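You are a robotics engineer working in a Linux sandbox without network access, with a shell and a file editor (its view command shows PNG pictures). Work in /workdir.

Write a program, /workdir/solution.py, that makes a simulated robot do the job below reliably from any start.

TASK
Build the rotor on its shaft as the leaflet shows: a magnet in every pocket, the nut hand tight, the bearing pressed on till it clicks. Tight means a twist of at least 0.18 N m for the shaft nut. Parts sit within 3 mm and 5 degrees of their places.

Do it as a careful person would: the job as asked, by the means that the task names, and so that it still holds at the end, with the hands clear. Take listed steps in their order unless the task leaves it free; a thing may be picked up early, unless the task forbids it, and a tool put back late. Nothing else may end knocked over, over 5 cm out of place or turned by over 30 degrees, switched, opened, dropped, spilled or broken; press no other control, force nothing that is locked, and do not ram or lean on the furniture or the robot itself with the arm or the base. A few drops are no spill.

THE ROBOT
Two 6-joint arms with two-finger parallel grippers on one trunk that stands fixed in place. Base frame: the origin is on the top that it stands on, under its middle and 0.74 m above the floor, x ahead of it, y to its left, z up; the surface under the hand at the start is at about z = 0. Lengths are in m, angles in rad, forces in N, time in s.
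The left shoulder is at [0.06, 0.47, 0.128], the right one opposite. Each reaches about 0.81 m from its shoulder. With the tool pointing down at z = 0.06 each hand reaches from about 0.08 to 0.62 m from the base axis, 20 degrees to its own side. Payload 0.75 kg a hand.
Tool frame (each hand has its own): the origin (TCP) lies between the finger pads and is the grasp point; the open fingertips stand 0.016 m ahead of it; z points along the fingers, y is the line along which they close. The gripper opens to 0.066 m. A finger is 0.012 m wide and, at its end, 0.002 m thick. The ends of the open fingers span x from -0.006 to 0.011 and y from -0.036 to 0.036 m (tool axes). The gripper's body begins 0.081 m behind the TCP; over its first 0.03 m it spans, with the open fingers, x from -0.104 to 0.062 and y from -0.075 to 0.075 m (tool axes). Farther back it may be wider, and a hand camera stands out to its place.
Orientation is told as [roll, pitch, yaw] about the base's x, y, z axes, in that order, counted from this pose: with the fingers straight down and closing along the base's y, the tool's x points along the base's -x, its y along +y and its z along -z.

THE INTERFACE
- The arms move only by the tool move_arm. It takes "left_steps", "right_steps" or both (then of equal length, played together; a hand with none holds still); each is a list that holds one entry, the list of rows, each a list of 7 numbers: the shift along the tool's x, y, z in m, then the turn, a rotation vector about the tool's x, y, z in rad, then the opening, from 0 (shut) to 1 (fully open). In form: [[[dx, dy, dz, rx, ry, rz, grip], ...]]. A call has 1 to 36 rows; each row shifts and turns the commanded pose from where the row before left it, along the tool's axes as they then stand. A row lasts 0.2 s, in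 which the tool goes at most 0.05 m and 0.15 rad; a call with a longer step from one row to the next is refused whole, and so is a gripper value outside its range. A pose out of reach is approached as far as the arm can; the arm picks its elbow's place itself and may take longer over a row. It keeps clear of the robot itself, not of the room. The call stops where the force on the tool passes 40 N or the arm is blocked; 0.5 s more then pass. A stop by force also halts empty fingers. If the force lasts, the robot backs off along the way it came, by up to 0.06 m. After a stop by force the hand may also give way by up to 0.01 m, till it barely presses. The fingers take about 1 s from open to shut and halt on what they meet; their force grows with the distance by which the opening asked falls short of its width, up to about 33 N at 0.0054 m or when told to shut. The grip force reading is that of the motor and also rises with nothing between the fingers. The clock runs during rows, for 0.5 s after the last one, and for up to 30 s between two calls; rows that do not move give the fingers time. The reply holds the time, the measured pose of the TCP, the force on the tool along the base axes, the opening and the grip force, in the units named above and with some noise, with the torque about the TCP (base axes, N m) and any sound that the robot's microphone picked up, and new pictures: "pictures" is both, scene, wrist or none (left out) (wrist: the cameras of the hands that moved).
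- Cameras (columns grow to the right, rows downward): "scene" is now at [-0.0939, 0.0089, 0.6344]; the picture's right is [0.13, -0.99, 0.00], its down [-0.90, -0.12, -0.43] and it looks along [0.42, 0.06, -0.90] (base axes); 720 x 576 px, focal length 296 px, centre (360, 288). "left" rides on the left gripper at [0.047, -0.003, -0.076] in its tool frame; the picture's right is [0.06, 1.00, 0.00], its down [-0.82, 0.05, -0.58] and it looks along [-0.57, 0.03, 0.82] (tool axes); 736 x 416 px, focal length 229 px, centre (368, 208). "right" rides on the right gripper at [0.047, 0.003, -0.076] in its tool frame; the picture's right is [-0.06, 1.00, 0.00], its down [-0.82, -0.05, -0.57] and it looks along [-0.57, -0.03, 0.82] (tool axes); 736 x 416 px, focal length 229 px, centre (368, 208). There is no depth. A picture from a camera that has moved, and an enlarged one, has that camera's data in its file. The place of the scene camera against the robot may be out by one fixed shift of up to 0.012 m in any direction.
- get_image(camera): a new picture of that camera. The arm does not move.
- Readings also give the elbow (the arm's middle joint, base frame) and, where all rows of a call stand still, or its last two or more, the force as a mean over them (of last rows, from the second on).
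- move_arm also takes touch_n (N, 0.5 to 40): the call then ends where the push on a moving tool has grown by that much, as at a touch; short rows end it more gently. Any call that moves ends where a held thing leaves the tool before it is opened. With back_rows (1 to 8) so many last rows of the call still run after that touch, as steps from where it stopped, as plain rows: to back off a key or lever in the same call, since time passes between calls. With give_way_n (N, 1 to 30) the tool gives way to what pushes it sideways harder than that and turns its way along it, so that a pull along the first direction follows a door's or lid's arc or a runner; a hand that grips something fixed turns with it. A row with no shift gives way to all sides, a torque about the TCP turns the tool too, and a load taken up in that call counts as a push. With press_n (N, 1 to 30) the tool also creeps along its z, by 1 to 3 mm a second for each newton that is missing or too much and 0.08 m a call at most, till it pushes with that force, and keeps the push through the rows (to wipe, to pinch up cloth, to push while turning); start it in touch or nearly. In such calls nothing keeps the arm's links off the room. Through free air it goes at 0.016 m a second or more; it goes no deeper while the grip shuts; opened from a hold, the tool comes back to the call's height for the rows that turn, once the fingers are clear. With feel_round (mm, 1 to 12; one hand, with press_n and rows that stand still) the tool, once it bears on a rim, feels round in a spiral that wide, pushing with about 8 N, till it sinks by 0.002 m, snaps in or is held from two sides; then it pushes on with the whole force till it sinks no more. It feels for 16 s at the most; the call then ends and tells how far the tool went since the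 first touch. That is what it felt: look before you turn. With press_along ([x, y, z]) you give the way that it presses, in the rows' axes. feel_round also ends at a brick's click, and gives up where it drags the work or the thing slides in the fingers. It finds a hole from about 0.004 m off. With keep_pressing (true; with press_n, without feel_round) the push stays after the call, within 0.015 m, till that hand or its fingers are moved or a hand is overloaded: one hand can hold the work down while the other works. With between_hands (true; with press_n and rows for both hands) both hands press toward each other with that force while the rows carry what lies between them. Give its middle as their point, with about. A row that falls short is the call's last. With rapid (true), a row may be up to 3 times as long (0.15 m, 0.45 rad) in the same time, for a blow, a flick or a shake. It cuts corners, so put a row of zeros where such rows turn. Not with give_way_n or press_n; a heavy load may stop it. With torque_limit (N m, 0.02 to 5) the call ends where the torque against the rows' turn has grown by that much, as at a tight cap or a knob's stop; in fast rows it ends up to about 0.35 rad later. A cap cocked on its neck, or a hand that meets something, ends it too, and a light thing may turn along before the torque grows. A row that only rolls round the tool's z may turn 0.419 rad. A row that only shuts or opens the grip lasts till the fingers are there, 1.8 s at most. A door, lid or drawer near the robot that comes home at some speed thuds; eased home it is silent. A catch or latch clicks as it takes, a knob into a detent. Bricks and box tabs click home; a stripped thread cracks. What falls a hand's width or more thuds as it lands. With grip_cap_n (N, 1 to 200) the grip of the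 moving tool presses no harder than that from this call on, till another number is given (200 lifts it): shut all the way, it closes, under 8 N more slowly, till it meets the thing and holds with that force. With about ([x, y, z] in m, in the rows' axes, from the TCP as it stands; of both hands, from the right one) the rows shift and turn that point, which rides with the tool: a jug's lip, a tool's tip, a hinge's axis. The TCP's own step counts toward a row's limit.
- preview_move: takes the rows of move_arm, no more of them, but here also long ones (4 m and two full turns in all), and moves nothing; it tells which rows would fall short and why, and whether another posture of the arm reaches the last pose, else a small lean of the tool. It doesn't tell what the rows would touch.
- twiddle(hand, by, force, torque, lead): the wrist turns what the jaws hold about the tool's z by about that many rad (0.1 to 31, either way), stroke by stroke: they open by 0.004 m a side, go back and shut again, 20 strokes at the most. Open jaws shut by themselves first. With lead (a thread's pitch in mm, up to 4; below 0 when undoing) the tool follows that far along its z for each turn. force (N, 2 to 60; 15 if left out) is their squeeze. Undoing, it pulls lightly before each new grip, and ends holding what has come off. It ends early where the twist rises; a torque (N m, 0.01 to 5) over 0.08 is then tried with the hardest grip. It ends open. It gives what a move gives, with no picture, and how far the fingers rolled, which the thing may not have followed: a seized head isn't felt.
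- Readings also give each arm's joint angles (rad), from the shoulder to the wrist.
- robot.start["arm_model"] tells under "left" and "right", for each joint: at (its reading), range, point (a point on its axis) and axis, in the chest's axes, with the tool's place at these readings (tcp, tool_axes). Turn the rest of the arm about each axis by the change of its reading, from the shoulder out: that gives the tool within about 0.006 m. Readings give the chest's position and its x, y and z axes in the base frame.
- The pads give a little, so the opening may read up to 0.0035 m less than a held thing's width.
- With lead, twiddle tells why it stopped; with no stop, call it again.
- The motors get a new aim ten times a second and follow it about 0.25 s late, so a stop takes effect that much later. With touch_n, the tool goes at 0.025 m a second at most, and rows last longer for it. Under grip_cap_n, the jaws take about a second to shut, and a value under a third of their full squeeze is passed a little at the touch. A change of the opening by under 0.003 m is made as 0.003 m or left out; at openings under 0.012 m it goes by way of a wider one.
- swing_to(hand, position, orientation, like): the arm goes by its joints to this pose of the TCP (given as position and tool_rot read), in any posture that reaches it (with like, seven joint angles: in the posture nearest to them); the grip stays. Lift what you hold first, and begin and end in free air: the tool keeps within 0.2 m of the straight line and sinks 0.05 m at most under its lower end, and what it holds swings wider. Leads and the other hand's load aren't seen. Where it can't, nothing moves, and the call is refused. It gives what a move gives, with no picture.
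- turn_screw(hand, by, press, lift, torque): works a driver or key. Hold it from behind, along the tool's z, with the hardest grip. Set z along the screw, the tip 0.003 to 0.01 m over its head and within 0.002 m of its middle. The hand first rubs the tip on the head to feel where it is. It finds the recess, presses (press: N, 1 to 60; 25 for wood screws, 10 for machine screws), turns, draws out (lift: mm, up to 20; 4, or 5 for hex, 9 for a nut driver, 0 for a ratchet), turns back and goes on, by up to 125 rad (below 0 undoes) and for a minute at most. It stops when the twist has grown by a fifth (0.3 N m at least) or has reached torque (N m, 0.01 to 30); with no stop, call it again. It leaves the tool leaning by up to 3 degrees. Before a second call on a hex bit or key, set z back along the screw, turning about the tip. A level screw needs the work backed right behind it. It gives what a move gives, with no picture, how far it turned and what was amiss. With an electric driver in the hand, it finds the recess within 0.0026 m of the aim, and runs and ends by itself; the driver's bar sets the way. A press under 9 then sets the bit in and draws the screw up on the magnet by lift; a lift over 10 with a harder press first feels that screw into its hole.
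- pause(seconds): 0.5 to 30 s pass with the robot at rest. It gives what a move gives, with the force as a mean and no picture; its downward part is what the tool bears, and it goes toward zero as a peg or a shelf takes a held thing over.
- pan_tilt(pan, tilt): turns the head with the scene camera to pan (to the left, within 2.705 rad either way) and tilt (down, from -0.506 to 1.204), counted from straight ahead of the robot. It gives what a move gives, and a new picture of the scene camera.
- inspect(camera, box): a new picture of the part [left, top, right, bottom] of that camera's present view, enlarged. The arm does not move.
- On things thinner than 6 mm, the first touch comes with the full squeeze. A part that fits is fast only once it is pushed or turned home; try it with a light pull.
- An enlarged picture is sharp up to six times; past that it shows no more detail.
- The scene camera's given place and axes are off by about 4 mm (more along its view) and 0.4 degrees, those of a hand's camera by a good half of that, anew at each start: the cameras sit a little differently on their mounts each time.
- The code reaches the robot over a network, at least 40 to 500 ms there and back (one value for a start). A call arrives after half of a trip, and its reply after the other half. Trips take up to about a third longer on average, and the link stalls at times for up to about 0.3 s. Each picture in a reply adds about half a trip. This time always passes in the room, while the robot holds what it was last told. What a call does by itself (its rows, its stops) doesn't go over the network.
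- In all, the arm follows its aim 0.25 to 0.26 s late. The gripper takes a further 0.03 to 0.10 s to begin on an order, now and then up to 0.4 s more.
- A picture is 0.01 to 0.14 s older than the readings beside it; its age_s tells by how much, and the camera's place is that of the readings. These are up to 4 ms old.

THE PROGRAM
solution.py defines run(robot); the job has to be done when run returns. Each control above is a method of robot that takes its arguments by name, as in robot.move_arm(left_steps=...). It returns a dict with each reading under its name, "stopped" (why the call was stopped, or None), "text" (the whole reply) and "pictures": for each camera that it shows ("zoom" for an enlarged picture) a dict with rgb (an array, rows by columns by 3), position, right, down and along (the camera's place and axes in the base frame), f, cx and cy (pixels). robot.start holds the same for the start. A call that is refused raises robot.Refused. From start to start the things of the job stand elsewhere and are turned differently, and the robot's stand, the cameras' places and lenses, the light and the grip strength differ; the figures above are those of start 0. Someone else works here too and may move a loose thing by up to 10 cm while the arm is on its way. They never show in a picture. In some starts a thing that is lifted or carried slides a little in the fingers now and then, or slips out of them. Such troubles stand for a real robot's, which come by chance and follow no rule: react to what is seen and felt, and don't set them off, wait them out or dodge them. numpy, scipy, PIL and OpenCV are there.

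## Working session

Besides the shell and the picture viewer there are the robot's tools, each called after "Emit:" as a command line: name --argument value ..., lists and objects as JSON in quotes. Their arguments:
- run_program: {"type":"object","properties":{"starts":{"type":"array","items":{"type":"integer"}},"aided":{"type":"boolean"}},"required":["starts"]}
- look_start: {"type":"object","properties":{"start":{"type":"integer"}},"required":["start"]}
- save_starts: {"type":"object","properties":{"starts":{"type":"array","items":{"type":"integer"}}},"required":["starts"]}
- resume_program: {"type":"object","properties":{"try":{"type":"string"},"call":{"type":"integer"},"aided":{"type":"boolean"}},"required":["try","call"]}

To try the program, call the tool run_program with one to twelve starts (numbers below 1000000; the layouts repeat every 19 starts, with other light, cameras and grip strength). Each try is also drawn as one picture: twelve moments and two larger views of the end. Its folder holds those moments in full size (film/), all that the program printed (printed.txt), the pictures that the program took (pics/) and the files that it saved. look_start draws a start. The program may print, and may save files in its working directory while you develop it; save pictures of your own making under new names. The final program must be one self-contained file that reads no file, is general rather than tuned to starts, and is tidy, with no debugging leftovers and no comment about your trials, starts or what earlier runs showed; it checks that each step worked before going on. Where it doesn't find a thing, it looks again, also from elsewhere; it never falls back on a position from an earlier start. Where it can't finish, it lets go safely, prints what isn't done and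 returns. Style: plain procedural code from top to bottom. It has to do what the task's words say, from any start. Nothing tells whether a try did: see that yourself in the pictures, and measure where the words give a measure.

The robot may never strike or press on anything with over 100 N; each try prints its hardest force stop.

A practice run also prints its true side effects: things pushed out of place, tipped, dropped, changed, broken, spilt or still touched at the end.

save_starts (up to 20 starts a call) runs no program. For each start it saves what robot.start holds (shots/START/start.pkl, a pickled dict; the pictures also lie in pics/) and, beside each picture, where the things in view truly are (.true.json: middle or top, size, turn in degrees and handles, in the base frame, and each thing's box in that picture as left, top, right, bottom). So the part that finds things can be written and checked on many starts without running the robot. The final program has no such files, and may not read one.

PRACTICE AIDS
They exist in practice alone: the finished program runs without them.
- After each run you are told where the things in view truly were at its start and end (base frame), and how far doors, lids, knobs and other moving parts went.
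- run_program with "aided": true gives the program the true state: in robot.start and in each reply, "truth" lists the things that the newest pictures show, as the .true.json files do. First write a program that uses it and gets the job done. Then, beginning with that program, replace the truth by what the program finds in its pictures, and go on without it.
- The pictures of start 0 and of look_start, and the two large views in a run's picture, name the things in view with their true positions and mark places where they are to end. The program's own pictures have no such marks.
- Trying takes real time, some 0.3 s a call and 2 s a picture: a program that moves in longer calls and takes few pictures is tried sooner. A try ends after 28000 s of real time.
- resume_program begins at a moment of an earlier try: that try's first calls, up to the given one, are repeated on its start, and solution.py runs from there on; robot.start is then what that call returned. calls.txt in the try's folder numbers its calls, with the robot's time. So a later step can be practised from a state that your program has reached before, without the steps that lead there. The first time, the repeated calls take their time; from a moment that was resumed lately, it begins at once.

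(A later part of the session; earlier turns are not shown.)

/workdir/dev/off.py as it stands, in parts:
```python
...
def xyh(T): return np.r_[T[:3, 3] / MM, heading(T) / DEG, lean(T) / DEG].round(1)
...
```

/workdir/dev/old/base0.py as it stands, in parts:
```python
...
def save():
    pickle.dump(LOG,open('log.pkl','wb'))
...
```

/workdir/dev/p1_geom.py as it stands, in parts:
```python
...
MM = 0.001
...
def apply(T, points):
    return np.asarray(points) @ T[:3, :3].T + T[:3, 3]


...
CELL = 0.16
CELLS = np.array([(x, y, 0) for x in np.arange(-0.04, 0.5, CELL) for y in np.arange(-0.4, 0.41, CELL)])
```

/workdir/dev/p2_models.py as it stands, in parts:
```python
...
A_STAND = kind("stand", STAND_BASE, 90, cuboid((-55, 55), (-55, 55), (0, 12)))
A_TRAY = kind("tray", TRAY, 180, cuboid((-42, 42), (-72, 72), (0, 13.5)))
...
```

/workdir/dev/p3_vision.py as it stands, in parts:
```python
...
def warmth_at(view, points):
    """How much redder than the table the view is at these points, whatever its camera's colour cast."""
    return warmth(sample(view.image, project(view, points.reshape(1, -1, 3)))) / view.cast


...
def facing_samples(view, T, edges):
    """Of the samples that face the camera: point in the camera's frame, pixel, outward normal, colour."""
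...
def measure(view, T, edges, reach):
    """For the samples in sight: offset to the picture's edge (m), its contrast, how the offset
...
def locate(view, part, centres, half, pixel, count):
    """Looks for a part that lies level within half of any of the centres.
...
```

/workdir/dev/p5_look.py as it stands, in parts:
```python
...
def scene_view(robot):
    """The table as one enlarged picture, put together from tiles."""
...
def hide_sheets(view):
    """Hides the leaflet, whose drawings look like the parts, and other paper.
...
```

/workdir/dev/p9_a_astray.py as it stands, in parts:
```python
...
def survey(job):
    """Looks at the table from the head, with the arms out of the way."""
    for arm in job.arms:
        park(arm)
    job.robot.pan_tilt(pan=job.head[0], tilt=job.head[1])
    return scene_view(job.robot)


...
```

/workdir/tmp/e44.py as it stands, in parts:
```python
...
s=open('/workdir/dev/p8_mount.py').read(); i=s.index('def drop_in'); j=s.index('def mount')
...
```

```bash
cd /workdir && cat dev/p3_vision.py; cat dev/p9_z_run.py
```

```text
# ---------------------------------------------------------------- finding outlines in pictures


def camera_pose(picture):
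    axes = np.c_[picture["right"], picture["down"], picture["along"]]
    return pose(picture["position"], Rotation.from_matrix(axes).as_matrix())


def make_view(picture, camera):
    """A picture with its camera's pose. Square roots of the colours even out dark and light."""
    image = cv2.GaussianBlur(np.sqrt(picture["rgb"].astype(np.float32) * 255), (0, 0), 0.8)
    return SimpleNamespace(image=image, camera=camera, f=picture["f"], hidden=np.zeros(image.shape[:2], np.uint8),
                           centre=np.array([picture["cx"], picture["cy"]]) - 0.5, cast=1.0)


def to_pixels(view, points):
    """Pixels of points that are given in the camera's frame."""
    return points[..., :2] / np.maximum(points[..., 2:], 0.004) * view.f + view.centre


def project(view, points):
    return to_pixels(view, apply(inv(view.camera), points))


def sample(image, pixels):
    pixels = pixels.astype(np.float32)
    return cv2.remap(image, pixels[..., 0], pixels[..., 1], cv2.INTER_LINEAR, borderMode=cv2.BORDER_REPLICATE)


def warmth(colours):
    return np.median(colours[..., 0] / (colours[..., 2] + 1))


def warmth_at(view, points):
    """How much redder than the table the view is at these points, whatever its camera's colour cast."""
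    return warmth(sample(view.image, project(view, points.reshape(1, -1, 3)))) / view.cast


def hide(view, points, margin=2):
    """Marks what a convex solid covers in the view."""
    hull = cv2.convexHull(np.round(project(view, points)).astype(np.int32))
    cv2.fillConvexPoly(view.hidden, hull, 1)
    cv2.polylines(view.hidden, [hull], True, 1, 2 * margin + 1)


def unshaded(view, T, edges, solids):
    """The samples that the part's own upright cylinders (radius, foot, top) leave in sight."""
    P = edges[:, :3] / MM
    ray = apply(inv(T), view.camera[:3, 3]) / MM - P
    keep = np.ones(len(P), bool)
    for radius, foot, top in solids:
        nearest = -np.sum(P[:, :2] * ray[:, :2], 1) / np.sum(ray[:, :2] ** 2, 1)
        along = np.clip(nearest, (foot - P[:, 2]) / ray[:, 2], (top - P[:, 2]) / ray[:, 2])
        keep &= (P[:, 2] > foot + 0.3) | (norm(P[:, :2] + along[:, None] * ray[:, :2]) > radius)
    return edges[keep]


def facing_samples(view, T, edges):
    """Of the samples that face the camera: point in the camera's frame, pixel, outward normal, colour."""
    E = placed(inv(view.camera) @ T, edges)
    E = E[(np.sum(E[:, 6:9] * unit(E[:, :3]), 1) < -0.04) & (E[:, 2] > 0.02)]
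    pixels = to_pixels(view, E[:, :3])
    tangent = unit(to_pixels(view, E[:, :3] + 1e-4 * E[:, 3:6]) - pixels)
    return E[:, :3], pixels, np.c_[-tangent[:, 1], tangent[:, 0]], E[:, 9:]


def in_sight(view, pixels):
    size = np.array(view.hidden.shape[::-1])
    u, v = np.clip(np.round(pixels), 0, size - 1).astype(int).T
    return np.all((pixels > 3) & (pixels < size - 4), 1) & (view.hidden[v, u] == 0)


def nearest_edges(view, pixels, normals, colours, reach, spread):
    """How far along each normal the likeliest edge lies (px), and its contrast (0 for none)."""
    steps = np.arange(-np.ceil(reach) - 1, np.ceil(reach) + 1.1, 0.5)
    across = pixels[:, None] + steps[:, None] * normals[:, None]
    tangents = np.c_[normals[:, 1], -normals[:, 0]][:, None]
    profile = np.mean([sample(view.image, across + k * spread * tangents) for k in (-1, -0.5, 0, 0.5, 1)], 0)
    slope = profile[:, 2:] - profile[:, :-2]
    slope = np.where(colours.any(1)[:, None], np.einsum("nkc,nc->nk", slope, colours), norm(slope))
    before, here, after, steps = slope[:, :-2], slope[:, 1:-1], slope[:, 2:], steps[2:-2]
    peak = (here >= before) & (here > after) & (here > 2)
    score = peak * np.sqrt(np.abs(here)) * np.exp(-(steps / reach) ** 2)
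    best = np.arange(len(pixels)), score.argmax(1)
    bend = np.minimum(before[best] - 2 * here[best] + after[best], -1e-6)
    offset = steps[best[1]] + np.clip(0.25 * (before[best] - after[best]) / bend, -0.5, 0.5)
    return offset, here[best] * peak[best]


def measure(view, T, edges, reach):
    """For the samples in sight: offset to the picture's edge (m), its contrast, how the offset
    changes with a nudge of the pose, and the size of a pixel there."""
    points, pixels, normals, colours = facing_samples(view, T, edges)
    seen = in_sight(view, pixels)
    if seen.sum() < 3:
        return np.zeros(0), np.zeros(0), np.zeros((0, 6)), MM
    points, pixels, normals, colours = points[seen], pixels[seen], normals[seen], colours[seen]
    pixel = np.median(points[:, 2]) / view.f
    spread = np.clip(0.5 * MM / pixel, 1, 4)
    offset, contrast = nearest_edges(view, pixels, normals, colours, max(reach / pixel, 1.8), spread)
    way = np.c_[normals, -np.sum(normals * points[:, :2], 1) / points[:, 2]] * (view.f * pixel / points[:, 2:])
    way = way @ view.camera[:3, :3].T
    return offset * pixel, contrast, np.c_[way, np.cross(apply(view.camera, points) - T[:3, 3], way)], pixel


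def support(view, T, edges):
    """The share of the samples in sight that lie on an edge of the picture, and their number."""
    offset, contrast, _, pixel = measure(view, T, edges, 0.7 * MM)
    good = (contrast > 2.8) & (np.abs(offset) < max(0.35 * MM, pixel))
    return (good.mean() if len(good) else 0.0), len(good)


def closeness(view, T, edges):
    """Like the support, but finer: 1 where all samples lie exactly on clear edges."""
    offset, contrast, _, _ = measure(view, T, edges, 0.5 * MM)
    return np.sum(np.minimum(contrast / 8, 1) * np.exp(-(offset / (0.3 * MM)) ** 2)) / max(len(offset), 1)


def certainty(view, T, edges):
    """Like the closeness, but high only if the edges on every side are there, and most of them in sight."""
    _, pixels, normals, _ = facing_samples(view, T, edges)
    offset, contrast, _, _ = measure(view, T, edges, 0.5 * MM)
    if len(offset) < 10:
        return 0.0
    seen = in_sight(view, pixels)
    outward = (normals * np.sign(np.sum(normals * (pixels - pixels.mean(0)), 1))[:, None])[seen]
    alike = np.exp(12 * (outward @ outward.T - 1))
    good = alike @ (np.minimum(contrast / 8, 1) * np.exp(-(offset / (0.45 * MM)) ** 4)) / alike.sum(1)
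    return np.exp(np.average(np.log(good + 0.02), weights=1 / alike.sum(1))) * min(1, 1.5 * seen.mean())


def fit(views, T, edges, doubt, reaches=(2.5, 1.6, 1.0, 0.6, 0.5)):
    """Refines a part's pose in one view or a list of them. doubt: how far it may be off, for
    the shift along (mm) and the turn about (degrees) the base's axes. reaches: in mm."""
    expected, firmness = T, np.diag(1 / (np.array(doubt) * np.repeat([MM, DEG], 3)) ** 2)
    for reach in reaches:
        measures = [measure(view, T, edges, reach * MM) for view in np.atleast_1d(views)]
        offset, contrast, J = (np.concatenate([entry[k] for entry in measures]) for k in range(3))
        scatter = max(0.25 * reach * MM, 0.6 * max(entry[3] for entry in measures))
        away, change = difference(T, expected), np.zeros(6)
        for _ in range(6):
            weight = np.minimum(contrast / 8, 1) / (scatter ** 2 + (offset - J @ change) ** 2) / 3
            change = np.linalg.solve(J.T @ (weight[:, None] * J) + firmness, J.T @ (weight * offset) - firmness @ away)
        T = nudged(T, change)
    return T


def edge_maps(view, scale, colours):
    """For each colour and each of 16 directions, how clearly such an edge runs through each pixel."""
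    image = cv2.resize(view.image, None, fx=scale, fy=scale, interpolation=cv2.INTER_AREA)
    gx, gy = (cv2.Sobel(image, cv2.CV_32F, *order) / 8 for order in ((1, 0), (0, 1)))
    hidden = cv2.resize(view.hidden, image.shape[1::-1], interpolation=cv2.INTER_NEAREST) > 0
    maps = np.zeros((len(colours), 16) + image.shape[:2], np.float32)
    for k in range(16):
        c, s = float(np.cos(k * np.pi / 8)), float(np.sin(k * np.pi / 8))
        across, along = c * gx + s * gy, c * gy - s * gx
        for i, colour in enumerate(colours.astype(np.float32)):
            slope = across @ colour - np.abs(along @ colour) if colour.any() else norm(across) - norm(along)
            clarity = np.where(hidden, 0, np.maximum(slope, 0) / (np.abs(slope) + 4)).astype(np.float32)
            maps[i, k] = cv2.blur(cv2.dilate(clarity, np.ones((3, 3))), (3, 3))
    maps[:, :, hidden] = 0.2
    maps[..., [0, -1], :] = maps[..., [0, -1]] = 0.1
    return maps


def match_scores(view, poses, edges, shifts, pixel):
    """How well the outline lies on the picture's edges, for each pose with each shift."""
    camera = inv(view.camera)
    depth = np.median(apply(camera, [T[:3, 3] for T in poses])[:, 2])
    scale = min(1.0, max(depth, 0.08) / view.f / pixel)
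    colours = np.unique(edges[:, 9:], axis=0)
    maps = edge_maps(view, scale, colours)
    height, width = maps.shape[2:]
    steps = np.float32(camera[:3, :3] @ shifts.T)
    f, cx, cy = np.float32(np.r_[view.f, view.centre + 0.5] * scale)
    scores = np.zeros((len(poses), len(shifts)), np.float32)
    for row, T in enumerate(poses):
        points, _, normals, wanted = facing_samples(view, T, edges)
        ways = np.round(np.arctan2(normals[:, 1], normals[:, 0]) * 8 / np.pi).astype(int) % 16
        layers = np.int32(norm(wanted[:, None] - colours).argmin(1) * 16 + ways)[:, None]
        x, y, z = np.float32(points.T[:, :, None]) + steps[:, None]
        zoom = f / np.maximum(z, 0.004)
        u, v = np.int32(np.clip(x * zoom + cx, 0, width - 1)), np.int32(np.clip(y * zoom + cy, 0, height - 1))
        scores[row] = maps.take((layers * height + v) * width + u).sum(0) / max(len(points), 1)
    return scores


def best_places(views, poses, edges, shifts, pixel, count=1, apart=0.02):
    """Tries each pose with each shift in one view or a list of them, at a coarseness of pixel (m).
    Gives the best results that lie apart from each other."""
    scores = sum(match_scores(view, poses, edges, shifts, pixel) for view in np.atleast_1d(views)) + 1
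    places, found = np.array([T[:3, 3] for T in poses]), []
    while len(found) < count and scores.any():
        i, k = np.unravel_index(scores.argmax(), scores.shape)
        found.append(shifted(poses[i], shifts[k]))
        scores[norm(places[:, None] + shifts - found[-1][:3, 3]) < apart] = 0
    return found


def turned(T, angles):
    """The pose turned about its own z by each of the angles (degrees)."""
    return [T @ pose(axes=rz(a * DEG)) for a in angles]


def thinned(edges, count):
    return edges[::max(1, len(edges) // count)]


def locate(view, part, centres, half, pixel, count):
    """Looks for a part that lies level within half of any of the centres.
    Gives (support, pose) for so many of its likeliest places, best first."""
    turns = np.linspace(0, part.period, int(part.period * DEG * part.radius / (2.5 * pixel)) + 1, endpoint=False)
    poses = [T for centre in centres for T in turned(pose(centre), turns)]
    apart = 1.2 * part.radius if len(centres) > 1 else 0.0025
    found = []
    for T in best_places(view, poses, thinned(part.outline, 110), grid(half, pixel), pixel, count, apart):
        edges = unshaded(view, T, part.outline, STAND_SOLIDS if part is A_STAND else [])
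        T = fit(view, T, edges, (5, 5, 2, 0.3, 0.3, 10), np.maximum(np.array([2, 1.5, 1, 0.6, 0.4]) * pixel / MM, 0.5))
        share, seen = support(view, T, edges)
        found.append((share * min(1, 2 * seen / max(1, len(facing_samples(view, T, edges)[0]))), T))
    return sorted(found, key=lambda entry: -entry[0])


def closest_fit(view, poses, edges, shifts, doubt):
    """Of all these poses with all these small shifts, the one that fits best once it is refined."""
    starts = best_places(view, poses, thinned(edges, 110), shifts, 0.0006, 10, 0.0021)
    fits = [fit(view, T, edges, doubt, (1.3, 0.9, 0.6, 0.5, 0.4)) for T in starts]
    return max(fits, key=lambda T: closeness(view, T, edges))


# ---------------------------------------------------------------- the job


HEAD_POSES = [(0.0, 1.15), (0.35, 1.0), (-0.35, 1.0)]  # pan, tilt
WANTED = [  # what is to be found, how many of it, and how high they lie
    (A_STAND, 1, 0), (A_TRAY, 1, 0), (A_DISC, 2, PEG), (A_STACK, 1, 0), (A_BEARING, 1, 0), (A_NUT, 1, 0)]


def find_things(job):
    """Finds the things on the table, with the head turned another way if some aren't seen.
    Loose parts that are still missing are searched for with the hands' cameras when their turn comes."""
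    found = {part.name: [] for part, _, _ in WANTED}
    for job.head in HEAD_POSES:
        job.first_view = job.view = survey(job)
        job.sheets = hide_sheets(job.view)
        for part, count, rest in WANTED:
            found[part.name] = max(find_in_scene(job.view, part, count, rest), found[part.name], key=len)
        if all(len(found[part.name]) == count for part, count, _ in WANTED):
            break
    if not found["stand"] or not found["tray"]:
        raise Trouble("the shaft's stand or the magnets' tray is not to be seen")
    job.stand, job.tray = (pose(T[:3, 3] * (1, 1, 0), rz(heading(T))) for T in found["stand"] + found["tray"])
    job.lying = dict(found, magnet=[job.tray @ T for T in TRAY_SLOTS])
    job.pegs = [P[:3, 3] * (1, 1, 0) for P in job.lying["disc"]]
    job.homes = loose_solids(job)
    job.built = [apply(job.stand, cylinder(*size)) for size in STAND_SOLIDS]


def prepare(job):
    """Finds the things, calibrates both arms on the stand, and sees where the shaft's key is."""
    find_things(job)
    views = []
    for arm in job.arms[::-1]:
        use(job, arm)
        views += calibrate(arm, job.stand)
    job.stand = face_key(job.stand, views)


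def bring(job, part, place):
    """Takes a part of this kind to its place on the stand."""
    seat = job.stand @ place
    astray = None
    for _ in range(12):
        if astray is not None or not job.lying[part.name]:
            recover(job, part, job.stand[:3, 3] if astray is None else astray, seat)
        arm, P, at_once = choose(job, part, seat)
        use(job, arm)
        astray = None
        if not go_over(job, arm, part, P, seat):
            continue
        try:
            held = take(job, arm, part, P, seat)
            if held is None:
                let_go(arm, open_for(part))
                astray = P[:3, 3]
            elif not at_once or not mount(job, arm, part, held, seat):
                relay(job, arm, part, held)
            elif is_seated(job, arm, part, seat):
                break
            else:
                astray = arm.tool[:3, 3]
        except Slipped:
            log('SLIPPED', xyh(arm.tool))  #D
            astray = arm.tool[:3, 3]
            let_go(arm, open_for(part))
            if norm(astray[:2] - seat[:2, 3]) < 0.02 and is_seated(job, arm, part, seat):
                break
    else:
        raise Trouble("the %s does not get to its place" % part.name)
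    job.built.append(apply(seat, part.solid))


def fit_bearing(job):
    """Puts the bearing on and presses it till it clicks. Its faces look alike, but it clicks one way up only:
    if it stays silent, it is taken off, turned over and put on again."""
    place = pose(BEARING_CATCH * UP)
    for arm in job.arms:
        arm.clicked = False
    for _ in range(5):
        bring(job, A_BEARING, place)
        if any(press_home(job) for _ in range(2)):
            print("The bearing is home, with a click.")
            return
        job.built.pop()
        recover(job, A_BEARING, (job.stand @ place)[:3, 3], job.stand @ place)
        turn_over(job, A_BEARING)
    raise Trouble("the bearing does not click")


STEPS = [("first disc", bring, A_DISC, pose(COLLAR * UP)),
         ("stack", bring, A_STACK, pose(STACK_FOOT * UP)),
         *(("magnet %d" % (k + 1), bring, A_MAGNET, pose(STACK_FOOT * UP) @ T) for k, T in enumerate(POCKETS)),
         ("second disc", bring, A_DISC, pose(STACK_TOP * UP)),
         ("nut", bring, A_NUT, pose(THREAD_START * UP)),
         ("tightening the nut", screw_down),
         ("bearing", fit_bearing)]


def build(job):
    while job.steps:
        _, action, *details = job.steps[0]
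        log('=====', job.steps[0][0], 'checkpoint', DBG.n); checkpoint(job)  #D
        action(job, *details)
        job.steps.pop(0)
    for arm in job.arms:
        park(arm)


def set_down(job, arm):
    """Lowers what the hand still holds onto a bare place, unless it is on the shaft."""
    on_shaft = norm(arm.tool[:2, 3] - job.stand[:2, 3]) < 0.03 and arm.tool[2, 3] < SHAFT_TIP + TIPS
    for spot in [] if on_shaft else free_spots(job, arm.tool[:3, 3])[:1]:
        T = pose(spot + 0.05 * UP, arm.tool[:3, :3])
        travel(arm, shifted(T, 0.02 * UP))
        touch_down(arm, T, -UP, 0.045)


def withdraw(job, arm):
    """Lets go as gently as may be and takes the hand away."""
    failures = Trouble, Slipped, job.robot.Refused
    if arm.opening == 0 and arm.gap > 0.002:
        with suppress(*failures):
            set_down(job, arm)
    with suppress(*failures):
        let_go(arm, min(arm.gap + 0.012, FULL_GAP))
        park(arm)


def run(robot):
    arms = [make_arm(robot, name) for name in ("left", "right")]
    job = SimpleNamespace(robot=robot, arms=arms, last=None, failed=[], steps=list(STEPS))
    try:
        prepare(job)
        build(job)
    except (Trouble, Slipped, robot.Refused) as trouble:
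        log('TROUBLE', repr(trouble), traceback.format_exc())  #D
        print("Not done:", ", ".join(step[0] for step in job.steps), "-", str(trouble) or "a part has slipped")
        for arm in sorted(arms, key=lambda arm: arm is not job.last):
            withdraw(job, arm)
```

View /workdir/runs/078_start1096/pics/004_scene.png

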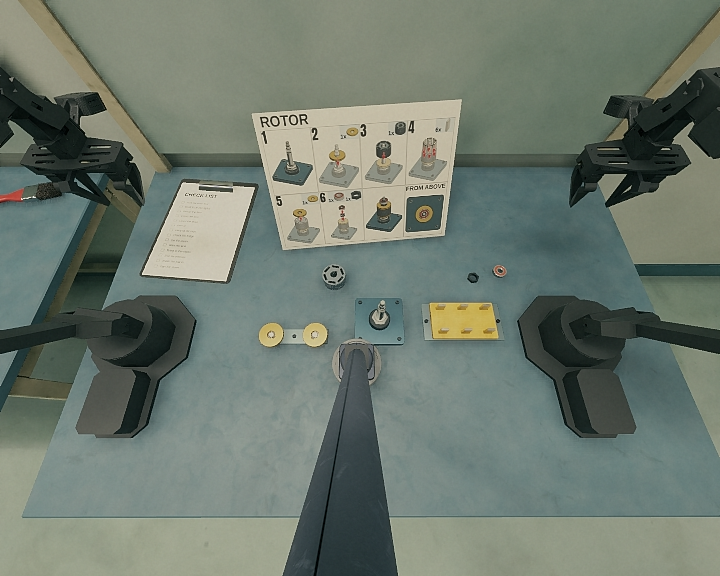

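View /workdir/runs/078_start1099/pics/004_scene.png

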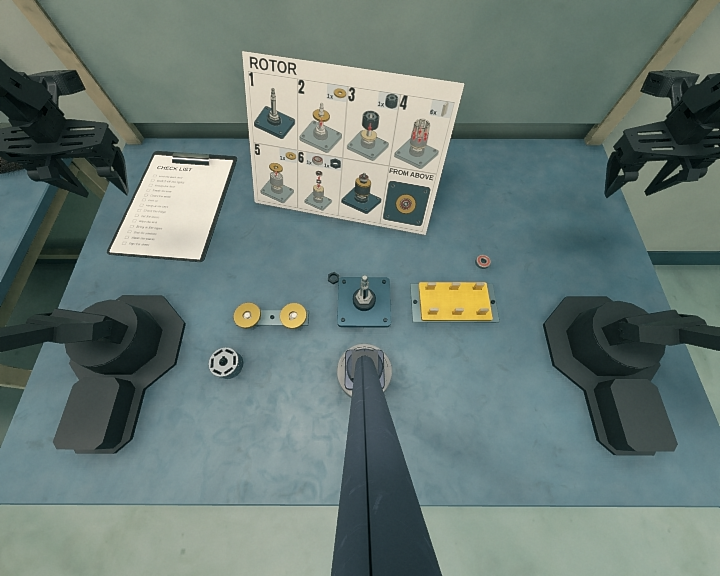

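```bash
cd /workdir && cat dev/lib.py; cat dev/off.py | head -80; ls dev; cat dev/p2_models.py
```

```text
import sys, pickle, glob, json, time
from PIL import Image
for _f in ('p1_geom','p2_models','p3_vision','dbg'):
    exec(open('/workdir/dev/%s.py'%_f).read())
np.set_printoptions(precision=2, suppress=True, linewidth=200)
def load(path):
    d=json.load(open(path+'.json'))
    for k in ('position','right','down','along'): d[k]=np.array(d[k])
    d['rgb']=np.array(Image.open(path+'.png').convert('RGB'))
    return d
def tool_pose(r,h):
    return pose(r[h+'_position'],Rotation.from_euler('xyz',r[h+'_tool_rot']).as_matrix()@FINGERS_DOWN)
def sweep(run):
    L=pickle.load(open(run+'/log.pkl','rb'))
    files=sorted(f[:-4] for f in glob.glob(run+'/pics/*.png') if not f.split('/')[-1].startswith('000'))
    out=[];k=0;last=None
    for t,r,p in L:
        if 'left_position' in r: last=r
        for c in p:
            out.append((t,c,files[k],last,r));k+=1
    return out

_M={}
def view_of(run,n):
    run='/workdir/runs/'+run
    if run not in _M: _M[run]=pickle.load(open(run+'/meta.pkl','rb')),sorted((f for f in glob.glob(run+'/pics/*.png') if not f.split('/')[-1].startswith('000')),key=lambda f:(int(f.split('/')[-1].split('_')[0]),f))
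    M,files=_M[run]; m=M[n]
    f=run+'/scene_%03d.jpg'%n
    if not glob.glob(f): f=files[M['pics'][n]]
    v=make_view(dict(rgb=np.array(Image.open(f).convert('RGB')),**m['pic']),m['camera'])
    if m['arm']:
        keep=v.camera; v.camera=m['arm']['mount']
        for s in finger_solids(m['arm']['gap']): hide(v,s)
        v.camera=keep
    return v,m
U=np.repeat([MM,DEG],3)
def xyh(T): return np.r_[T[:3, 3] / MM, heading(T) / DEG, lean(T) / DEG].round(1)
# offline harness: the program's functions with a job from a checkpoint
import glob, pickle, os, sys, time
for _f in sorted(glob.glob('/workdir/dev/p[1-9]_*.py')):
    exec(compile(''.join(l for l in open(_f) if not l.rstrip().endswith('#D')), _f, 'exec'))
np.set_printoptions(precision=2, suppress=True, linewidth=200)
def xyh(T): return np.r_[T[:3, 3] / MM, heading(T) / DEG, lean(T) / DEG].round(1)
def job_of(run, n=None, step=None):
    cks = [pickle.load(open(f, 'rb')) for f in glob.glob('/workdir/runs/%s/ck_*.pkl' % run)]
    ck = [c for c in cks if c['n'] == n or c['left'] == step][0]
    job = SimpleNamespace(**ck['rest']); job.arms = [SimpleNamespace(**a) for a in ck['arms']]; job.last = job.arms[0]
    for k in ('view', 'first_view'):
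        v = pickle.load(open('/workdir/runs/%s/%s' % (run, ck['extra'][k]), 'rb')); v.image = v.image.astype(np.float32); setattr(job, k, v)
    for a in job.arms: a.barred = []
    return job
def lying(part, xy, z, yaw, how):
    axes = rz(yaw) @ {'up': np.eye(3), 'flat': rot((0, np.pi / 2, 0)), 'side': rot((np.pi / 2, 0, 0))}[how]
    T = pose(axes=axes) @ pose(-part.height / 2 * UP)
    return shifted(T, np.r_[xy, z] - apply(T, part.solid)[:, 2].min() * UP)
build.sh
check.py
dbg.py
debug.py
exp.sh
lg.sh
lib.py
looks.py
mont.py
off.py
old
p1_geom.py
p2_models.py
p3_vision.py
p4_arm.py
p5_look.py
p6_plan.py
p7_handle.py
p8_mount.py
p9_a_astray.py
p9_z_run.py
pockets.py
probe.py
rl.sh
show.py
strip.py
sub.py
sum.sh
# ---------------------------------------------------------------- outlines of the parts (sizes in mm)
# An outline has a row for each sample of an edge: its point, its tangent, the side from which it
# is seen, and the colour that grows outward across it (zero where any contrast will do).

ANY = np.zeros(3)
DARK = np.array([0.58, 0.58, 0.58])
YELLOW = np.array([-0.6, -0.2, 0.8])
RED = np.array([-0.8, 0.6, 0.2])


def level_edge(points, tangents, z, seen, colour):
    count = len(points)
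    tangents = np.c_[tangents, np.zeros(count)]
    outward = np.cross(tangents, UP)
    side = {"top": np.tile(UP, (count, 1)), "near": outward, "far": -outward}[seen]
    return np.c_[points * MM, np.full(count, z * MM), tangents, side, np.tile(colour, (count, 1))]


def ring(radius, z, count, seen="top", colour=ANY, at=(0, 0), arc=(0, 360)):
    a = (arc[0] + (np.arange(count) + 0.5) / count * (arc[1] - arc[0])) * DEG
    return level_edge(radius * np.c_[np.cos(a), np.sin(a)] + at, np.c_[-np.sin(a), np.cos(a)], z, seen, colour)


def chain(corners, z, step, seen="top", colour=ANY):
    """Straight level edges from corner to corner, counterclockwise."""
    edges = []
    for a, b in zip(np.array(corners[:-1], float), np.array(corners[1:], float)):
        along = np.linspace(0, 1, max(2, round(norm(b - a) / step)) + 2)[1:-1, None]
        edges.append(level_edge(a + along * (b - a), np.tile(unit(b - a), (len(along), 1)), z, seen, colour))
    return np.vstack(edges)


def rectangle(hx, hy, z, step, seen="top", colour=ANY, at=(0, 0)):
    return chain(np.array([(hx, -hy), (hx, hy), (-hx, hy), (-hx, -hy), (hx, -hy)]) + at, z, step, seen, colour)


def notch(start, end, half, z, step=0.4, seen="top", colour=ANY):
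    return chain([(start, -half), (end, -half), (end, half), (start, half)], z, step, seen, colour)


def hexagon(radius, z, step, seen="top", colour=ANY):
    a = np.arange(7) * 60 * DEG
    return chain(radius * np.c_[np.cos(a), np.sin(a)], z, step, seen, colour)


def segment(a, b, count, side, colour=ANY):
    a, b = np.array(a) * MM, np.array(b) * MM
    along = np.linspace(0, 1, count + 2)[1:-1, None]
    return np.c_[a + along * (b - a), np.tile(np.r_[unit(b - a), side, colour], (count, 1))]


def placed(T, edges):
    R = T[:3, :3]
    return np.c_[apply(T, edges[:, :3]), edges[:, 3:6] @ R.T, edges[:, 6:9] @ R.T, edges[:, 9:]]


def repeated(edges, count):
    return np.vstack([placed(pose(axes=rz(2 * np.pi * k / count)), edges) for k in range(count)])


def box_edges(half, step):
    """The edges of a standing box, each of them once for either of its faces."""
    edges, axes = [], np.diag(half)
    for (face, across, along), side, end in product(permutations(axes), (1, -1), (1, -1)):
        middle = side * face + end * across + axes[2]
        edges.append(segment(middle - along, middle + along, round(2 * norm(along) / step), side * unit(face)))
    return np.vstack(edges)


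def cylinder(radius, z0, z1, corners=24):
    """Corner points of a solid."""
    return np.vstack([ring(radius, z, corners, arc=(-180 / corners, 360 - 180 / corners))[:, :3] for z in (z0, z1)])


def cuboid(xs, ys, zs):
    return np.stack(np.meshgrid(xs, ys, zs), -1).reshape(-1, 3) * MM


# The key and all keyways point along their part's x.
STAND_BASE = np.vstack([
    rectangle(54.4, 54.4, 11.7, 9, "far"), rectangle(55, 55, 0, 9, "near"),
    repeated(np.vstack([ring(4.35, 15.2, 14, "far", DARK, (43, 43)), ring(4.35, 12, 14, "near", DARK, (43, 43))]), 4),
    ring(23.9, 12, 36, "near", DARK), ring(23.9, 23.6, 36, "far", DARK)])
STAND_TIP = np.vstack([ring(5.02, 120.5, 24), ring(3.9, 122.1, 16, "near"), ring(6.04, 109.3, 20, "near")])
STAND = np.vstack([STAND_BASE, ring(13, 43.2, 24), STAND_TIP])
STAND_SOLIDS = [(23.5, 12, 24), (17, 26, 33), (13, 34, 43), (9, 44, 98), (6.5, 99, 109), (5.5, 110, 122)]

TRAY = np.vstack([rectangle(42, 72, 13, 9, "far", YELLOW), rectangle(42, 72, 3, 9, "near", YELLOW)])
TRAY_PLATE = cuboid((-44, 44), (-90, 90), (0, 3))
PEG_FOOT = cuboid((-28, 28), (-16, 16), (0, 3))
TRAY_SLOTS = [pose((x * MM, y * MM, 4 * MM)) for y in (50, 0, -50) for x in (-28, 28)]

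DISC_RIM = np.vstack([ring(27, 5.4, 60, "far", YELLOW), ring(27, 0.6, 60, "near", YELLOW)])
DISC_BORE = np.vstack([ring(8.33, z, 30, seen, -YELLOW, arc=(25, 335)) for z, seen in ((5.45, "near"), (0.26, "far"))])
DISC_KEYWAY = np.vstack([  # round its bevel, below the bevel, and at the foot of its wall
    notch(8.4, 11.45, 3.35, 6), notch(8, 10.75, 2.65, 5.3), notch(8, 10.75, 2.65, 0.7, 0.4, "far", -YELLOW)])

STACK_POCKETS = placed(pose(axes=rz(30 * DEG)), repeated(rectangle(2.73, 8.76, 32, 2.2, "top", DARK, (20.74, 0)), 6))
STACK_KEYWAY = notch(8, 10.75, 2.62, 32, 0.9, "top", DARK)
STACK = np.vstack([
    ring(27, 32, 48), ring(27, 0, 36, "near"), STACK_POCKETS, ring(8.18, 32, 20, "top", DARK, arc=(25, 335))])

NUT = np.vstack([hexagon(13.86, 8.25, 1.6, "far", DARK), hexagon(13.86, 0.75, 1.6, "near", DARK), ring(8.25, 8.25, 30)])
NUT_TOP = hexagon(13, 9, 1.6, "near", DARK)
NUT_CROWN = np.vstack([hexagon(13.86, 8.25, 1.6, "far", DARK), NUT_TOP])

BEARING = np.vstack([ring(16, 9.2, 36, "far"), ring(12.93, 10, 48, "top", RED), ring(9.17, 10, 36, "top", -RED)])

MAGNET_END = rectangle(2.5, 8.5, 31.5, 1)
MAGNET_HEAD = np.vstack([
    MAGNET_END, repeated(segment((2, -8, 32), (2, 8, 32), 14, (1, 0, 0)), 2),
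    *(repeated(segment((2.1, y, 13), (2.1, y, 31.5), 10, (1, 0, 0)), 2) for y in (8.5, -8.5))])
MAGNET_BOX = placed(pose(0.25 * MM * UP), box_edges((2.25, 8.25, 15.75), 1.2))
MAGNET_FACES = repeated(np.vstack([
    *(segment((2.5, y, 0), (2.5, y, 32), 14, (1, 0, 0)) for y in np.linspace(-6.8, 6.8, 7)),
    segment((0, 8.5, 0), (0, 8.5, 32), 28, (0, 1, 0)),
    segment((0, 0, 32), (0, 8, 32), 7, UP), segment((0, 0, 0), (0, 8, 0), 7, -UP)]), 2)
POCKET_RIM = rectangle(2.73, 8.76, 32, 1, "top", DARK)
POCKETS = [pose(axes=rz((30 + 60 * k) * DEG)) @ pose((20.74 * MM, 0, 0)) for k in range(6)]


def finger_edges(gap):
    """The fingertips' outline as the hand's camera sees it, in the tool's frame."""
    edges = []
    for side in (1, -1):
        y = side * gap / 2 / MM
        corners = [(14.53, y + side * 14.6, -13.7), (8.48, y + side * 1.25, 16.3),
                   (8.48, y, 16.3), (-1.42, y, 16.3), (-8.17, y, -23.7)]
        for k in (0, 2, 3):
            a, b = corners[k:k + 2][::side]
            edges.append(segment(a, b, 14, (0, 0, -1), DARK))
    return np.vstack(edges)


def finger_solids(gap):
    """Corner points of each finger, in the tool's frame."""
    sections = [((-1.7, 8.7), 2, 16.5), ((-8.5, 15), 15.5, -14), ((-20, 27), 27, -50), ((-24, 26), 27, -68)]
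    return [np.vstack([cuboid(xs, side * (gap / 2 / MM + np.array([0, thick])), [z]) for xs, thick, z in sections])
            for side in (1, -1)]


def kind(name, outline, period, solid, width=0, tips=0, pad=3.5, detail=np.zeros((0, 12))):
    """period: the turn after which the outline repeats (degrees, 0 if round). width: across the grip.
    tips: the fingertips' height over the underside. pad: the part's place along the tool's x.
    detail: more edges, for a close look. A part is sided where it matters which of its faces is up."""
    return SimpleNamespace(name=name, outline=outline, period=period, solid=solid, detail=detail, sided=False,
                           radius=norm(solid[:, :2]).max(), height=solid[:, 2].max(),
                           width=width * MM, tips=tips * MM, pad=pad * MM)


A_STAND = kind("stand", STAND_BASE, 90, cuboid((-55, 55), (-55, 55), (0, 12)))
A_TRAY = kind("tray", TRAY, 180, cuboid((-42, 42), (-72, 72), (0, 13.5)))
A_DISC = kind("disc", DISC_RIM, 0, cylinder(27, 0, 6), 54, 0, detail=np.vstack([DISC_BORE, DISC_KEYWAY]))
A_STACK = kind("stack", STACK, 60, cylinder(27, 0, 32), 54, 12, detail=STACK_KEYWAY)
A_MAGNET = kind("magnet", MAGNET_HEAD, 180, cuboid((-2.5, 2.5), (-8.5, 8.5), (0, 32)), 17, 14)
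A_NUT = kind("nut", NUT, 60, cylinder(13.86, 0, 9, 6), 24, 1.5, pad=0, detail=NUT_TOP)
A_BEARING = kind("bearing", BEARING, 0, cylinder(16, 0, 10), 32, 1.5)
LOOSE = (A_DISC, A_STACK, A_MAGNET, A_NUT, A_BEARING)
ANY_WAY = {  # outlines that hold however the part lies, and whatever it lies on
    "disc": np.vstack([DISC_RIM, DISC_BORE]) * np.repeat((1, 0), (9, 3)),
    "stack": np.vstack([ring(27, 32, 48), ring(27, 31.8, 48, "near"), ring(27, 0, 48, "near"), ring(8.18, 32, 20)]),
    "magnet": MAGNET_BOX,
    "nut": np.vstack([NUT, NUT_TOP]) * np.repeat((1, 0), (9, 3)),
    "bearing": np.vstack([BEARING, ring(16, 0.8, 36, "near")])}
KEYWAYS = {"disc": DISC_KEYWAY, "stack": STACK_KEYWAY}

# Heights over the table.
PEG = 14 * MM
COLLAR = 43.7 * MM
STACK_FOOT = COLLAR + A_DISC.height
STACK_TOP = STACK_FOOT + A_STACK.height
NUT_SEAT = STACK_TOP + A_DISC.height
THREAD_START = 97 * MM
BEARING_SEAT = 98.5 * MM
BEARING_CATCH = 100.3 * MM  # where the bearing rests before it is pressed
SHAFT_TIP = 122 * MM
PITCH = 1.5 * MM
```

```bash
cd /workdir && cat > dev/survey.py <<'E'
# replays the first survey of a run from its saved pictures
exec(open('/workdir/dev/off.py').read())
import json
from PIL import Image
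def load(path):
    d=json.load(open(path+'.json'))
    for k in ('position','right','down','along'): d[k]=np.array(d[k])
    d['rgb']=np.array(Image.open(path+'.png').convert('RGB'))
    return d
class Replay:
    def __init__(s,run,first):
        s.run,s.n=run,first
    def get_image(s,camera):
        s.n+=1; return {'pictures':{'scene':load('%s/pics/%03d_scene'%(s.run,s.n-1))}}
    def inspect(s,camera,box):
        s.n+=1; return {'pictures':{'zoom':load('%s/pics/%03d_zoom'%(s.run,s.n-1))}}
def surveys(run):
    calls=[l.split() for l in open(run+'/calls.txt')]
    return [int(c[0]) for c,p in zip(calls[1:],calls) if c[-1]=='get_image' and p[-1]=='pan_tilt']
E
cat > /tmp/s1.py <<'E'
exec(open('/workdir/dev/survey.py').read())
for run in ('runs/078_start1096','runs/078_start1099'):
    for n in surveys(run):
        v=scene_view(Replay(run,n)); sh=hide_sheets(v)
        print(run,n,'cast',v.cast,'sheets',[len(s) for s in sh])
        cv2.imwrite('/tmp/hid_%s_%d.png'%(run[-4:],n),cv2.resize((v.image**2/255*(1-0.5*v.hidden[...,None]))[...,::-1].astype(np.uint8),None,fx=.5,fy=.5,interpolation=cv2.INTER_AREA))
        for part in (A_STAND,A_TRAY):
            pixel = np.clip(part.radius / 14, 1.8 * MM, 4 * MM)
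            for share,T in locate(v, part, CELLS, CELL / 2, pixel, 6)[:3]:
                corners = apply(T, part.solid)
                points = corners.mean(0) + (corners - corners.mean(0)) * np.linspace(0.55, 0.85, 6)[:, None, None]
                print('  ',part.name,round(share,2),xyh(T),round(warmth_at(v,points),3))
E
python3 /tmp/s1.py; grep -n "cast\|warmth" dev/p*.py
```

```text
runs/078_start1096 4 cast 0.9300061 sheets [10798, 3627]
   stand 0.83 [108.  -42.8  -6.9   0.1   0.2] 0.936
   stand 0.21 [62.2 81.8 -0.4 38.   0. ] 1.035
   stand 0.2 [  49.4 -414.4   -0.4    1.9    0.1] 1.035
   tray 1.0 [443.  461.3   0.   84.7   0. ] 1.14
   tray 1.0 [285.6 475.6   0.1  84.8   0. ] 1.146
   tray 1.0 [246.8 378.5   0.1 175.    0. ] 1.139
runs/078_start1096 12 cast 0.93187386 sheets [10187, 3615]
   stand 0.91 [109.2 -42.1  -7.    0.1   0.2] 0.93
   stand 0.21 [ 68.7 421.9   0.3  79.7   0. ] 0.945
   stand 0.18 [ 128.9 -246.5   -0.    21.8    0. ] 1.64
   tray 1.0 [443.4 462.3   0.2  84.7   0. ] 1.137
   tray 1.0 [286.  476.7   0.2  84.8   0. ] 1.141
   tray 0.5 [ 109.1 -227.3   -1.3    0.2    0.1] 1.818
runs/078_start1096 20 cast 0.9308519 sheets [10075, 3657]
   stand 0.9 [111.3 -43.9  -6.8   0.1   0.1] 0.948
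   stand 0.19 [ 48.2 429.4  -0.3  83.2   0.1] 1.02
   stand 0.18 [10.6  3.6  0.7 80.   0. ] 1.013
   tray 1.0 [474.6 428.8   0.5 174.4   0. ] 1.138
   tray 1.0 [277.7 345.4   0.2  84.9   0. ] 1.14
   tray 1.0 [256.4 448.6   0.4 175.    0. ] 1.143
runs/078_start1099 4 cast 0.8725781 sheets [8852, 3698]
   stand 0.91 [155.9  -8.9  -6.   -0.3   0.2] 0.9
   stand 0.23 [-54.7 475.    1.   -0.2   0.2] 1.055
   stand 0.2 [ 71.8 215.8  -0.6   3.6   0. ] 1.016
   tray 1.0 [323.8 379.6  -0.1  84.6   0. ] 1.203
   tray 0.88 [302.7 480.9   0.4 174.8   0. ] 1.204
   tray 0.64 [476.1 365.2   0.1  84.7   0. ] 1.204
runs/078_start1099 12 cast 0.873368 sheets [8728, 3718]
   stand 0.96 [157.7  -7.9  -6.6  -0.2   0.2] 0.914
   stand 0.19 [ 175.6 -215.7    0.    21.1    0. ] 1.531
   stand 0.16 [ 61.1 407.4   0.   76.2   0. ] 0.921
   tray 1.0 [325.2 381.    0.5  84.7   0. ] 1.202
   tray 0.88 [482.6 366.3   0.6  84.7   0. ] 1.203
   tray 0.72 [304.2 478.5   0.2 174.7   0. ] 1.203
runs/078_start1099 23 cast 0.87401223 sheets [8523, 3711]
   stand 0.95 [158.1  -9.   -6.8  -0.3   0.2] 0.901
   stand 0.24 [ 74.3 216.   -0.8   3.2   0. ] 1.016
   stand 0.18 [ 158.3 -191.5   -0.3   14.8    0. ] 1.962
   tray 1.0 [326.2 379.6   0.1  84.6   0. ] 1.201
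   tray 0.96 [522.8 461.    0.6 174.4   0. ] 1.203
   tray 0.64 [475.7 365.9  -0.2  84.7   0. ] 1.202
dev/p3_vision.py:13:                           centre=np.array([picture["cx"], picture["cy"]]) - 0.5, cast=1.0)
dev/p3_vision.py:30:def warmth(colours):
dev/p3_vision.py:34:def warmth_at(view, points):
dev/p3_vision.py:35:    """How much redder than the table the view is at these points, whatever its camera's colour cast."""
dev/p3_vision.py:36:    return warmth(sample(view.image, project(view, points.reshape(1, -1, 3)))) / view.cast
dev/p4_arm.py:26:                          aim=read_pose(robot.start, name), opening=FULL_GAP, barred=[], clicked=False, cast=1.0)
dev/p5_look.py:19:    view.cast = warmth_at(view, grid(0.2, 0.01) + (0.15, 0, 0))
dev/p5_look.py:44:    return part.radius < 0.02 or (warmth_at(view, points) > 1.31) == (part is A_DISC or part is A_TRAY)
dev/p5_look.py:67:    view.cast = arm.cast
dev/p5_look.py:140:    arm.cast = np.median([warmth(view.image[view.hidden == 0]) for view in views])
dev/p5_look.py:141:    log('cast', arm.name, arm.cast)  #D
dev/p9_a_astray.py:79:    return np.clip(1.25 - 1.5 * np.mean(np.hypot(*slopes) > 10), 0, 1) * (warmth_at(view, upper_face) < 1.45)
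```

View /tmp/hid_1096_4.png

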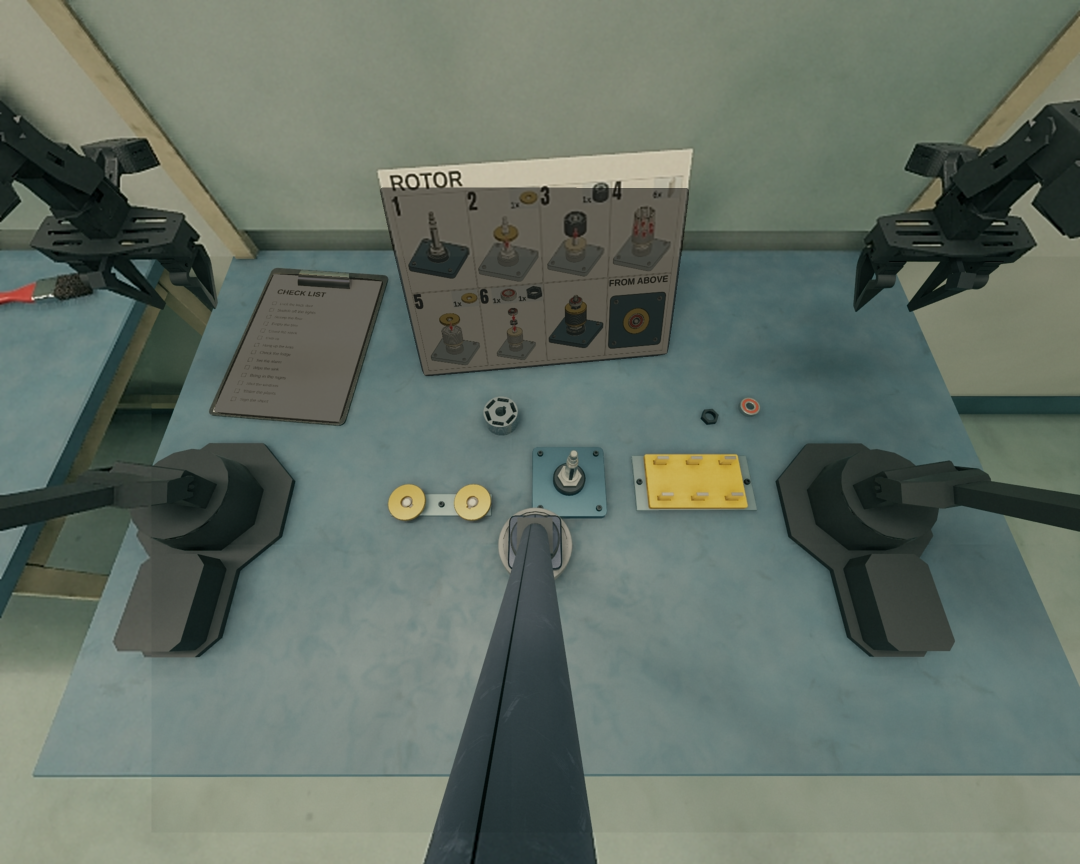

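```bash
cd /workdir && python3 - <<'E'
import glob,numpy as np
from PIL import Image
fs={}
for f in sorted(glob.glob('runs/*/pics/000_scene.png')+glob.glob('shots/*/pics/000_scene.png')):
    k=f.split('/')[1].split('start')[-1]
    fs[int(k)]=f
print(len(fs))
ks=sorted(fs)
W=20
S=Image.new('RGB',(W*90,((len(ks)+W-1)//W)*72))
for i,k in enumerate(ks):
    S.paste(Image.open(fs[k]).convert('RGB').resize((90,72)),((i%W)*90,(i//W)*72))
S.save('/tmp/all.png'); print(ks)
E
```

```text
247
[0, 1, 2, 3, 4, 5, 6, 7, 8, 9, 10, 11, 12, 13, 14, 15, 16, 17, 18, 19, 20, 21, 22, 24, 26, 28, 30, 40, 41, 42, 43, 44, 45, 46, 47, 48, 49, 50, 51, 52, 53, 54, 55, 56, 57, 58, 59, 60, 61, 62, 63, 64, 65, 66, 67, 68, 69, 70, 71, 72, 73, 74, 75, 76, 77, 78, 79, 80, 81, 82, 83, 84, 85, 86, 87, 88, 89, 90, 91, 92, 93, 94, 95, 96, 97, 98, 99, 100, 101, 102, 103, 104, 105, 106, 107, 108, 109, 110, 111, 112, 113, 114, 115, 116, 117, 118, 119, 120, 121, 122, 123, 124, 125, 126, 127, 128, 129, 130, 131, 132, 133, 134, 135, 136, 137, 138, 139, 140, 141, 142, 143, 144, 145, 146, 147, 148, 149, 150, 151, 152, 153, 154, 155, 156, 1000, 1001, 1002, 1003, 1004, 1005, 1006, 1007, 1008, 1009, 1010, 1011, 1012, 1013, 1014, 1015, 1016, 1017, 1018, 1019, 1020, 1021, 1022, 1023, 1024, 1025, 1026, 1027, 1028, 1029, 1030, 1031, 1032, 1033, 1034, 1035, 1036, 1037, 1038, 1039, 1040, 1041, 1042, 1043, 1044, 1045, 1046, 1047, 1048, 1049, 1050, 1051, 1052, 1053, 1054, 1055, 1056, 1057, 1058, 1059, 1060, 1061, 1062, 1063, 1064, 1065, 1066, 1067, 1068, 1069, 1070, 1071, 1072, 1073, 1074, 1075, 1076, 1077, 1078, 1079, 1080, 1081, 1082, 1083, 1084, 1085, 1086, 1087, 1088, 1089, 1090, 1091, 1092, 1093, 1094, 1095, 1096, 1097, 1098, 1099, 1100, 1101, 1102]
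```

```bash
cd /workdir && cat > /tmp/s2.py <<'E'
exec(open('/workdir/dev/survey.py').read())
for run in ('runs/078_start1096','runs/078_start1099'):
    for n in surveys(run)[:2]:
        v=scene_view(Replay(run,n)); sh=hide_sheets(v)
        print(run,n)
        part=A_TRAY
        pixel = np.clip(part.radius / 14, 1.8 * MM, 4 * MM)
        for share,T in locate(v, part, CELLS, CELL / 2, pixel, 6):
            off,con,_,px=measure(v,T,part.outline,0.7*MM)
            print('  ',part.name,round(share,2),xyh(T),len(off),round(px/MM,2))
            if abs(T[1,3]+0.21)<0.05:
                img=(v.image**2/255).astype(np.uint8).copy()
                _,p,_,_=facing_samples(v,T,part.outline)
                c=p.mean(0).astype(int)
                crop=cv2.resize(img[c[1]-100:c[1]+100,c[0]-170:c[0]+170],None,fx=4,fy=4,interpolation=cv2.INTER_CUBIC)
                for q in p: cv2.circle(crop,tuple(((q-c+(170,100)+.5)*4).astype(int)),3,(255,0,0),-1)
                Image.fromarray(crop).save('/tmp/tray_%s_%d.png'%(run[-4:],n))
E
python3 /tmp/s2.py
```

```text
runs/078_start1096 4
   tray 1.0 [443.  461.3   0.   84.7   0. ] 25 0.91
   tray 1.0 [285.6 475.6   0.1  84.8   0. ] 25 0.81
   tray 1.0 [246.8 378.5   0.1 175.    0. ] 25 0.8
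   tray 0.96 [464.  359.4  -0.  175.4   0. ] 26 0.92
   tray 0.5 [ 107.9 -227.5   -1.2    0.2    0.1] 50 0.74
   tray 0.12 [ 41.9  59.4   0.1 160.2   0. ] 50 0.71
runs/078_start1096 12
   tray 1.0 [443.4 462.3   0.2  84.7   0. ] 25 1.03
   tray 1.0 [286.  476.7   0.2  84.8   0. ] 25 0.9
   tray 0.5 [ 109.1 -227.3   -1.3    0.2    0.1] 50 0.67
   tray 0.15 [ 42.7  60.2   0.2 160.2   0. ] 41 0.7
   tray 0.0 [360.  172.    0.  106.7   0. ] 19 0.89
   tray 0.0 [464.  200.    0.  106.7   0. ] 4 0.99
runs/078_start1099 4
   tray 1.0 [323.8 379.6  -0.1  84.6   0. ] 25 0.75
   tray 0.88 [302.7 480.9   0.4 174.8   0. ] 25 0.74
   tray 0.64 [476.1 365.2   0.1  84.7   0. ] 25 0.84
   tray 0.5 [ 155.1 -194.8   -0.6   -0.4    0.1] 50 0.69
   tray 0.28 [517.2 460.9   0.3  -4.7   0. ] 25 0.85
   tray 0.24 [145.1 181.8   0.2   0.9   0. ] 50 0.69
runs/078_start1099 12
   tray 1.0 [325.2 381.    0.5  84.7   0. ] 25 0.81
   tray 0.88 [482.6 366.3   0.6  84.7   0. ] 26 0.93
   tray 0.72 [304.2 478.5   0.2 174.7   0. ] 18 0.82
   tray 0.64 [522.7 461.7   0.2 173.4   0. ] 25 0.96
   tray 0.46 [ 156.4 -194.4   -1.6   -0.4    0.1] 50 0.64
   tray 0.1 [144.4 183.4   0.3   2.8   0. ] 50 0.7
```

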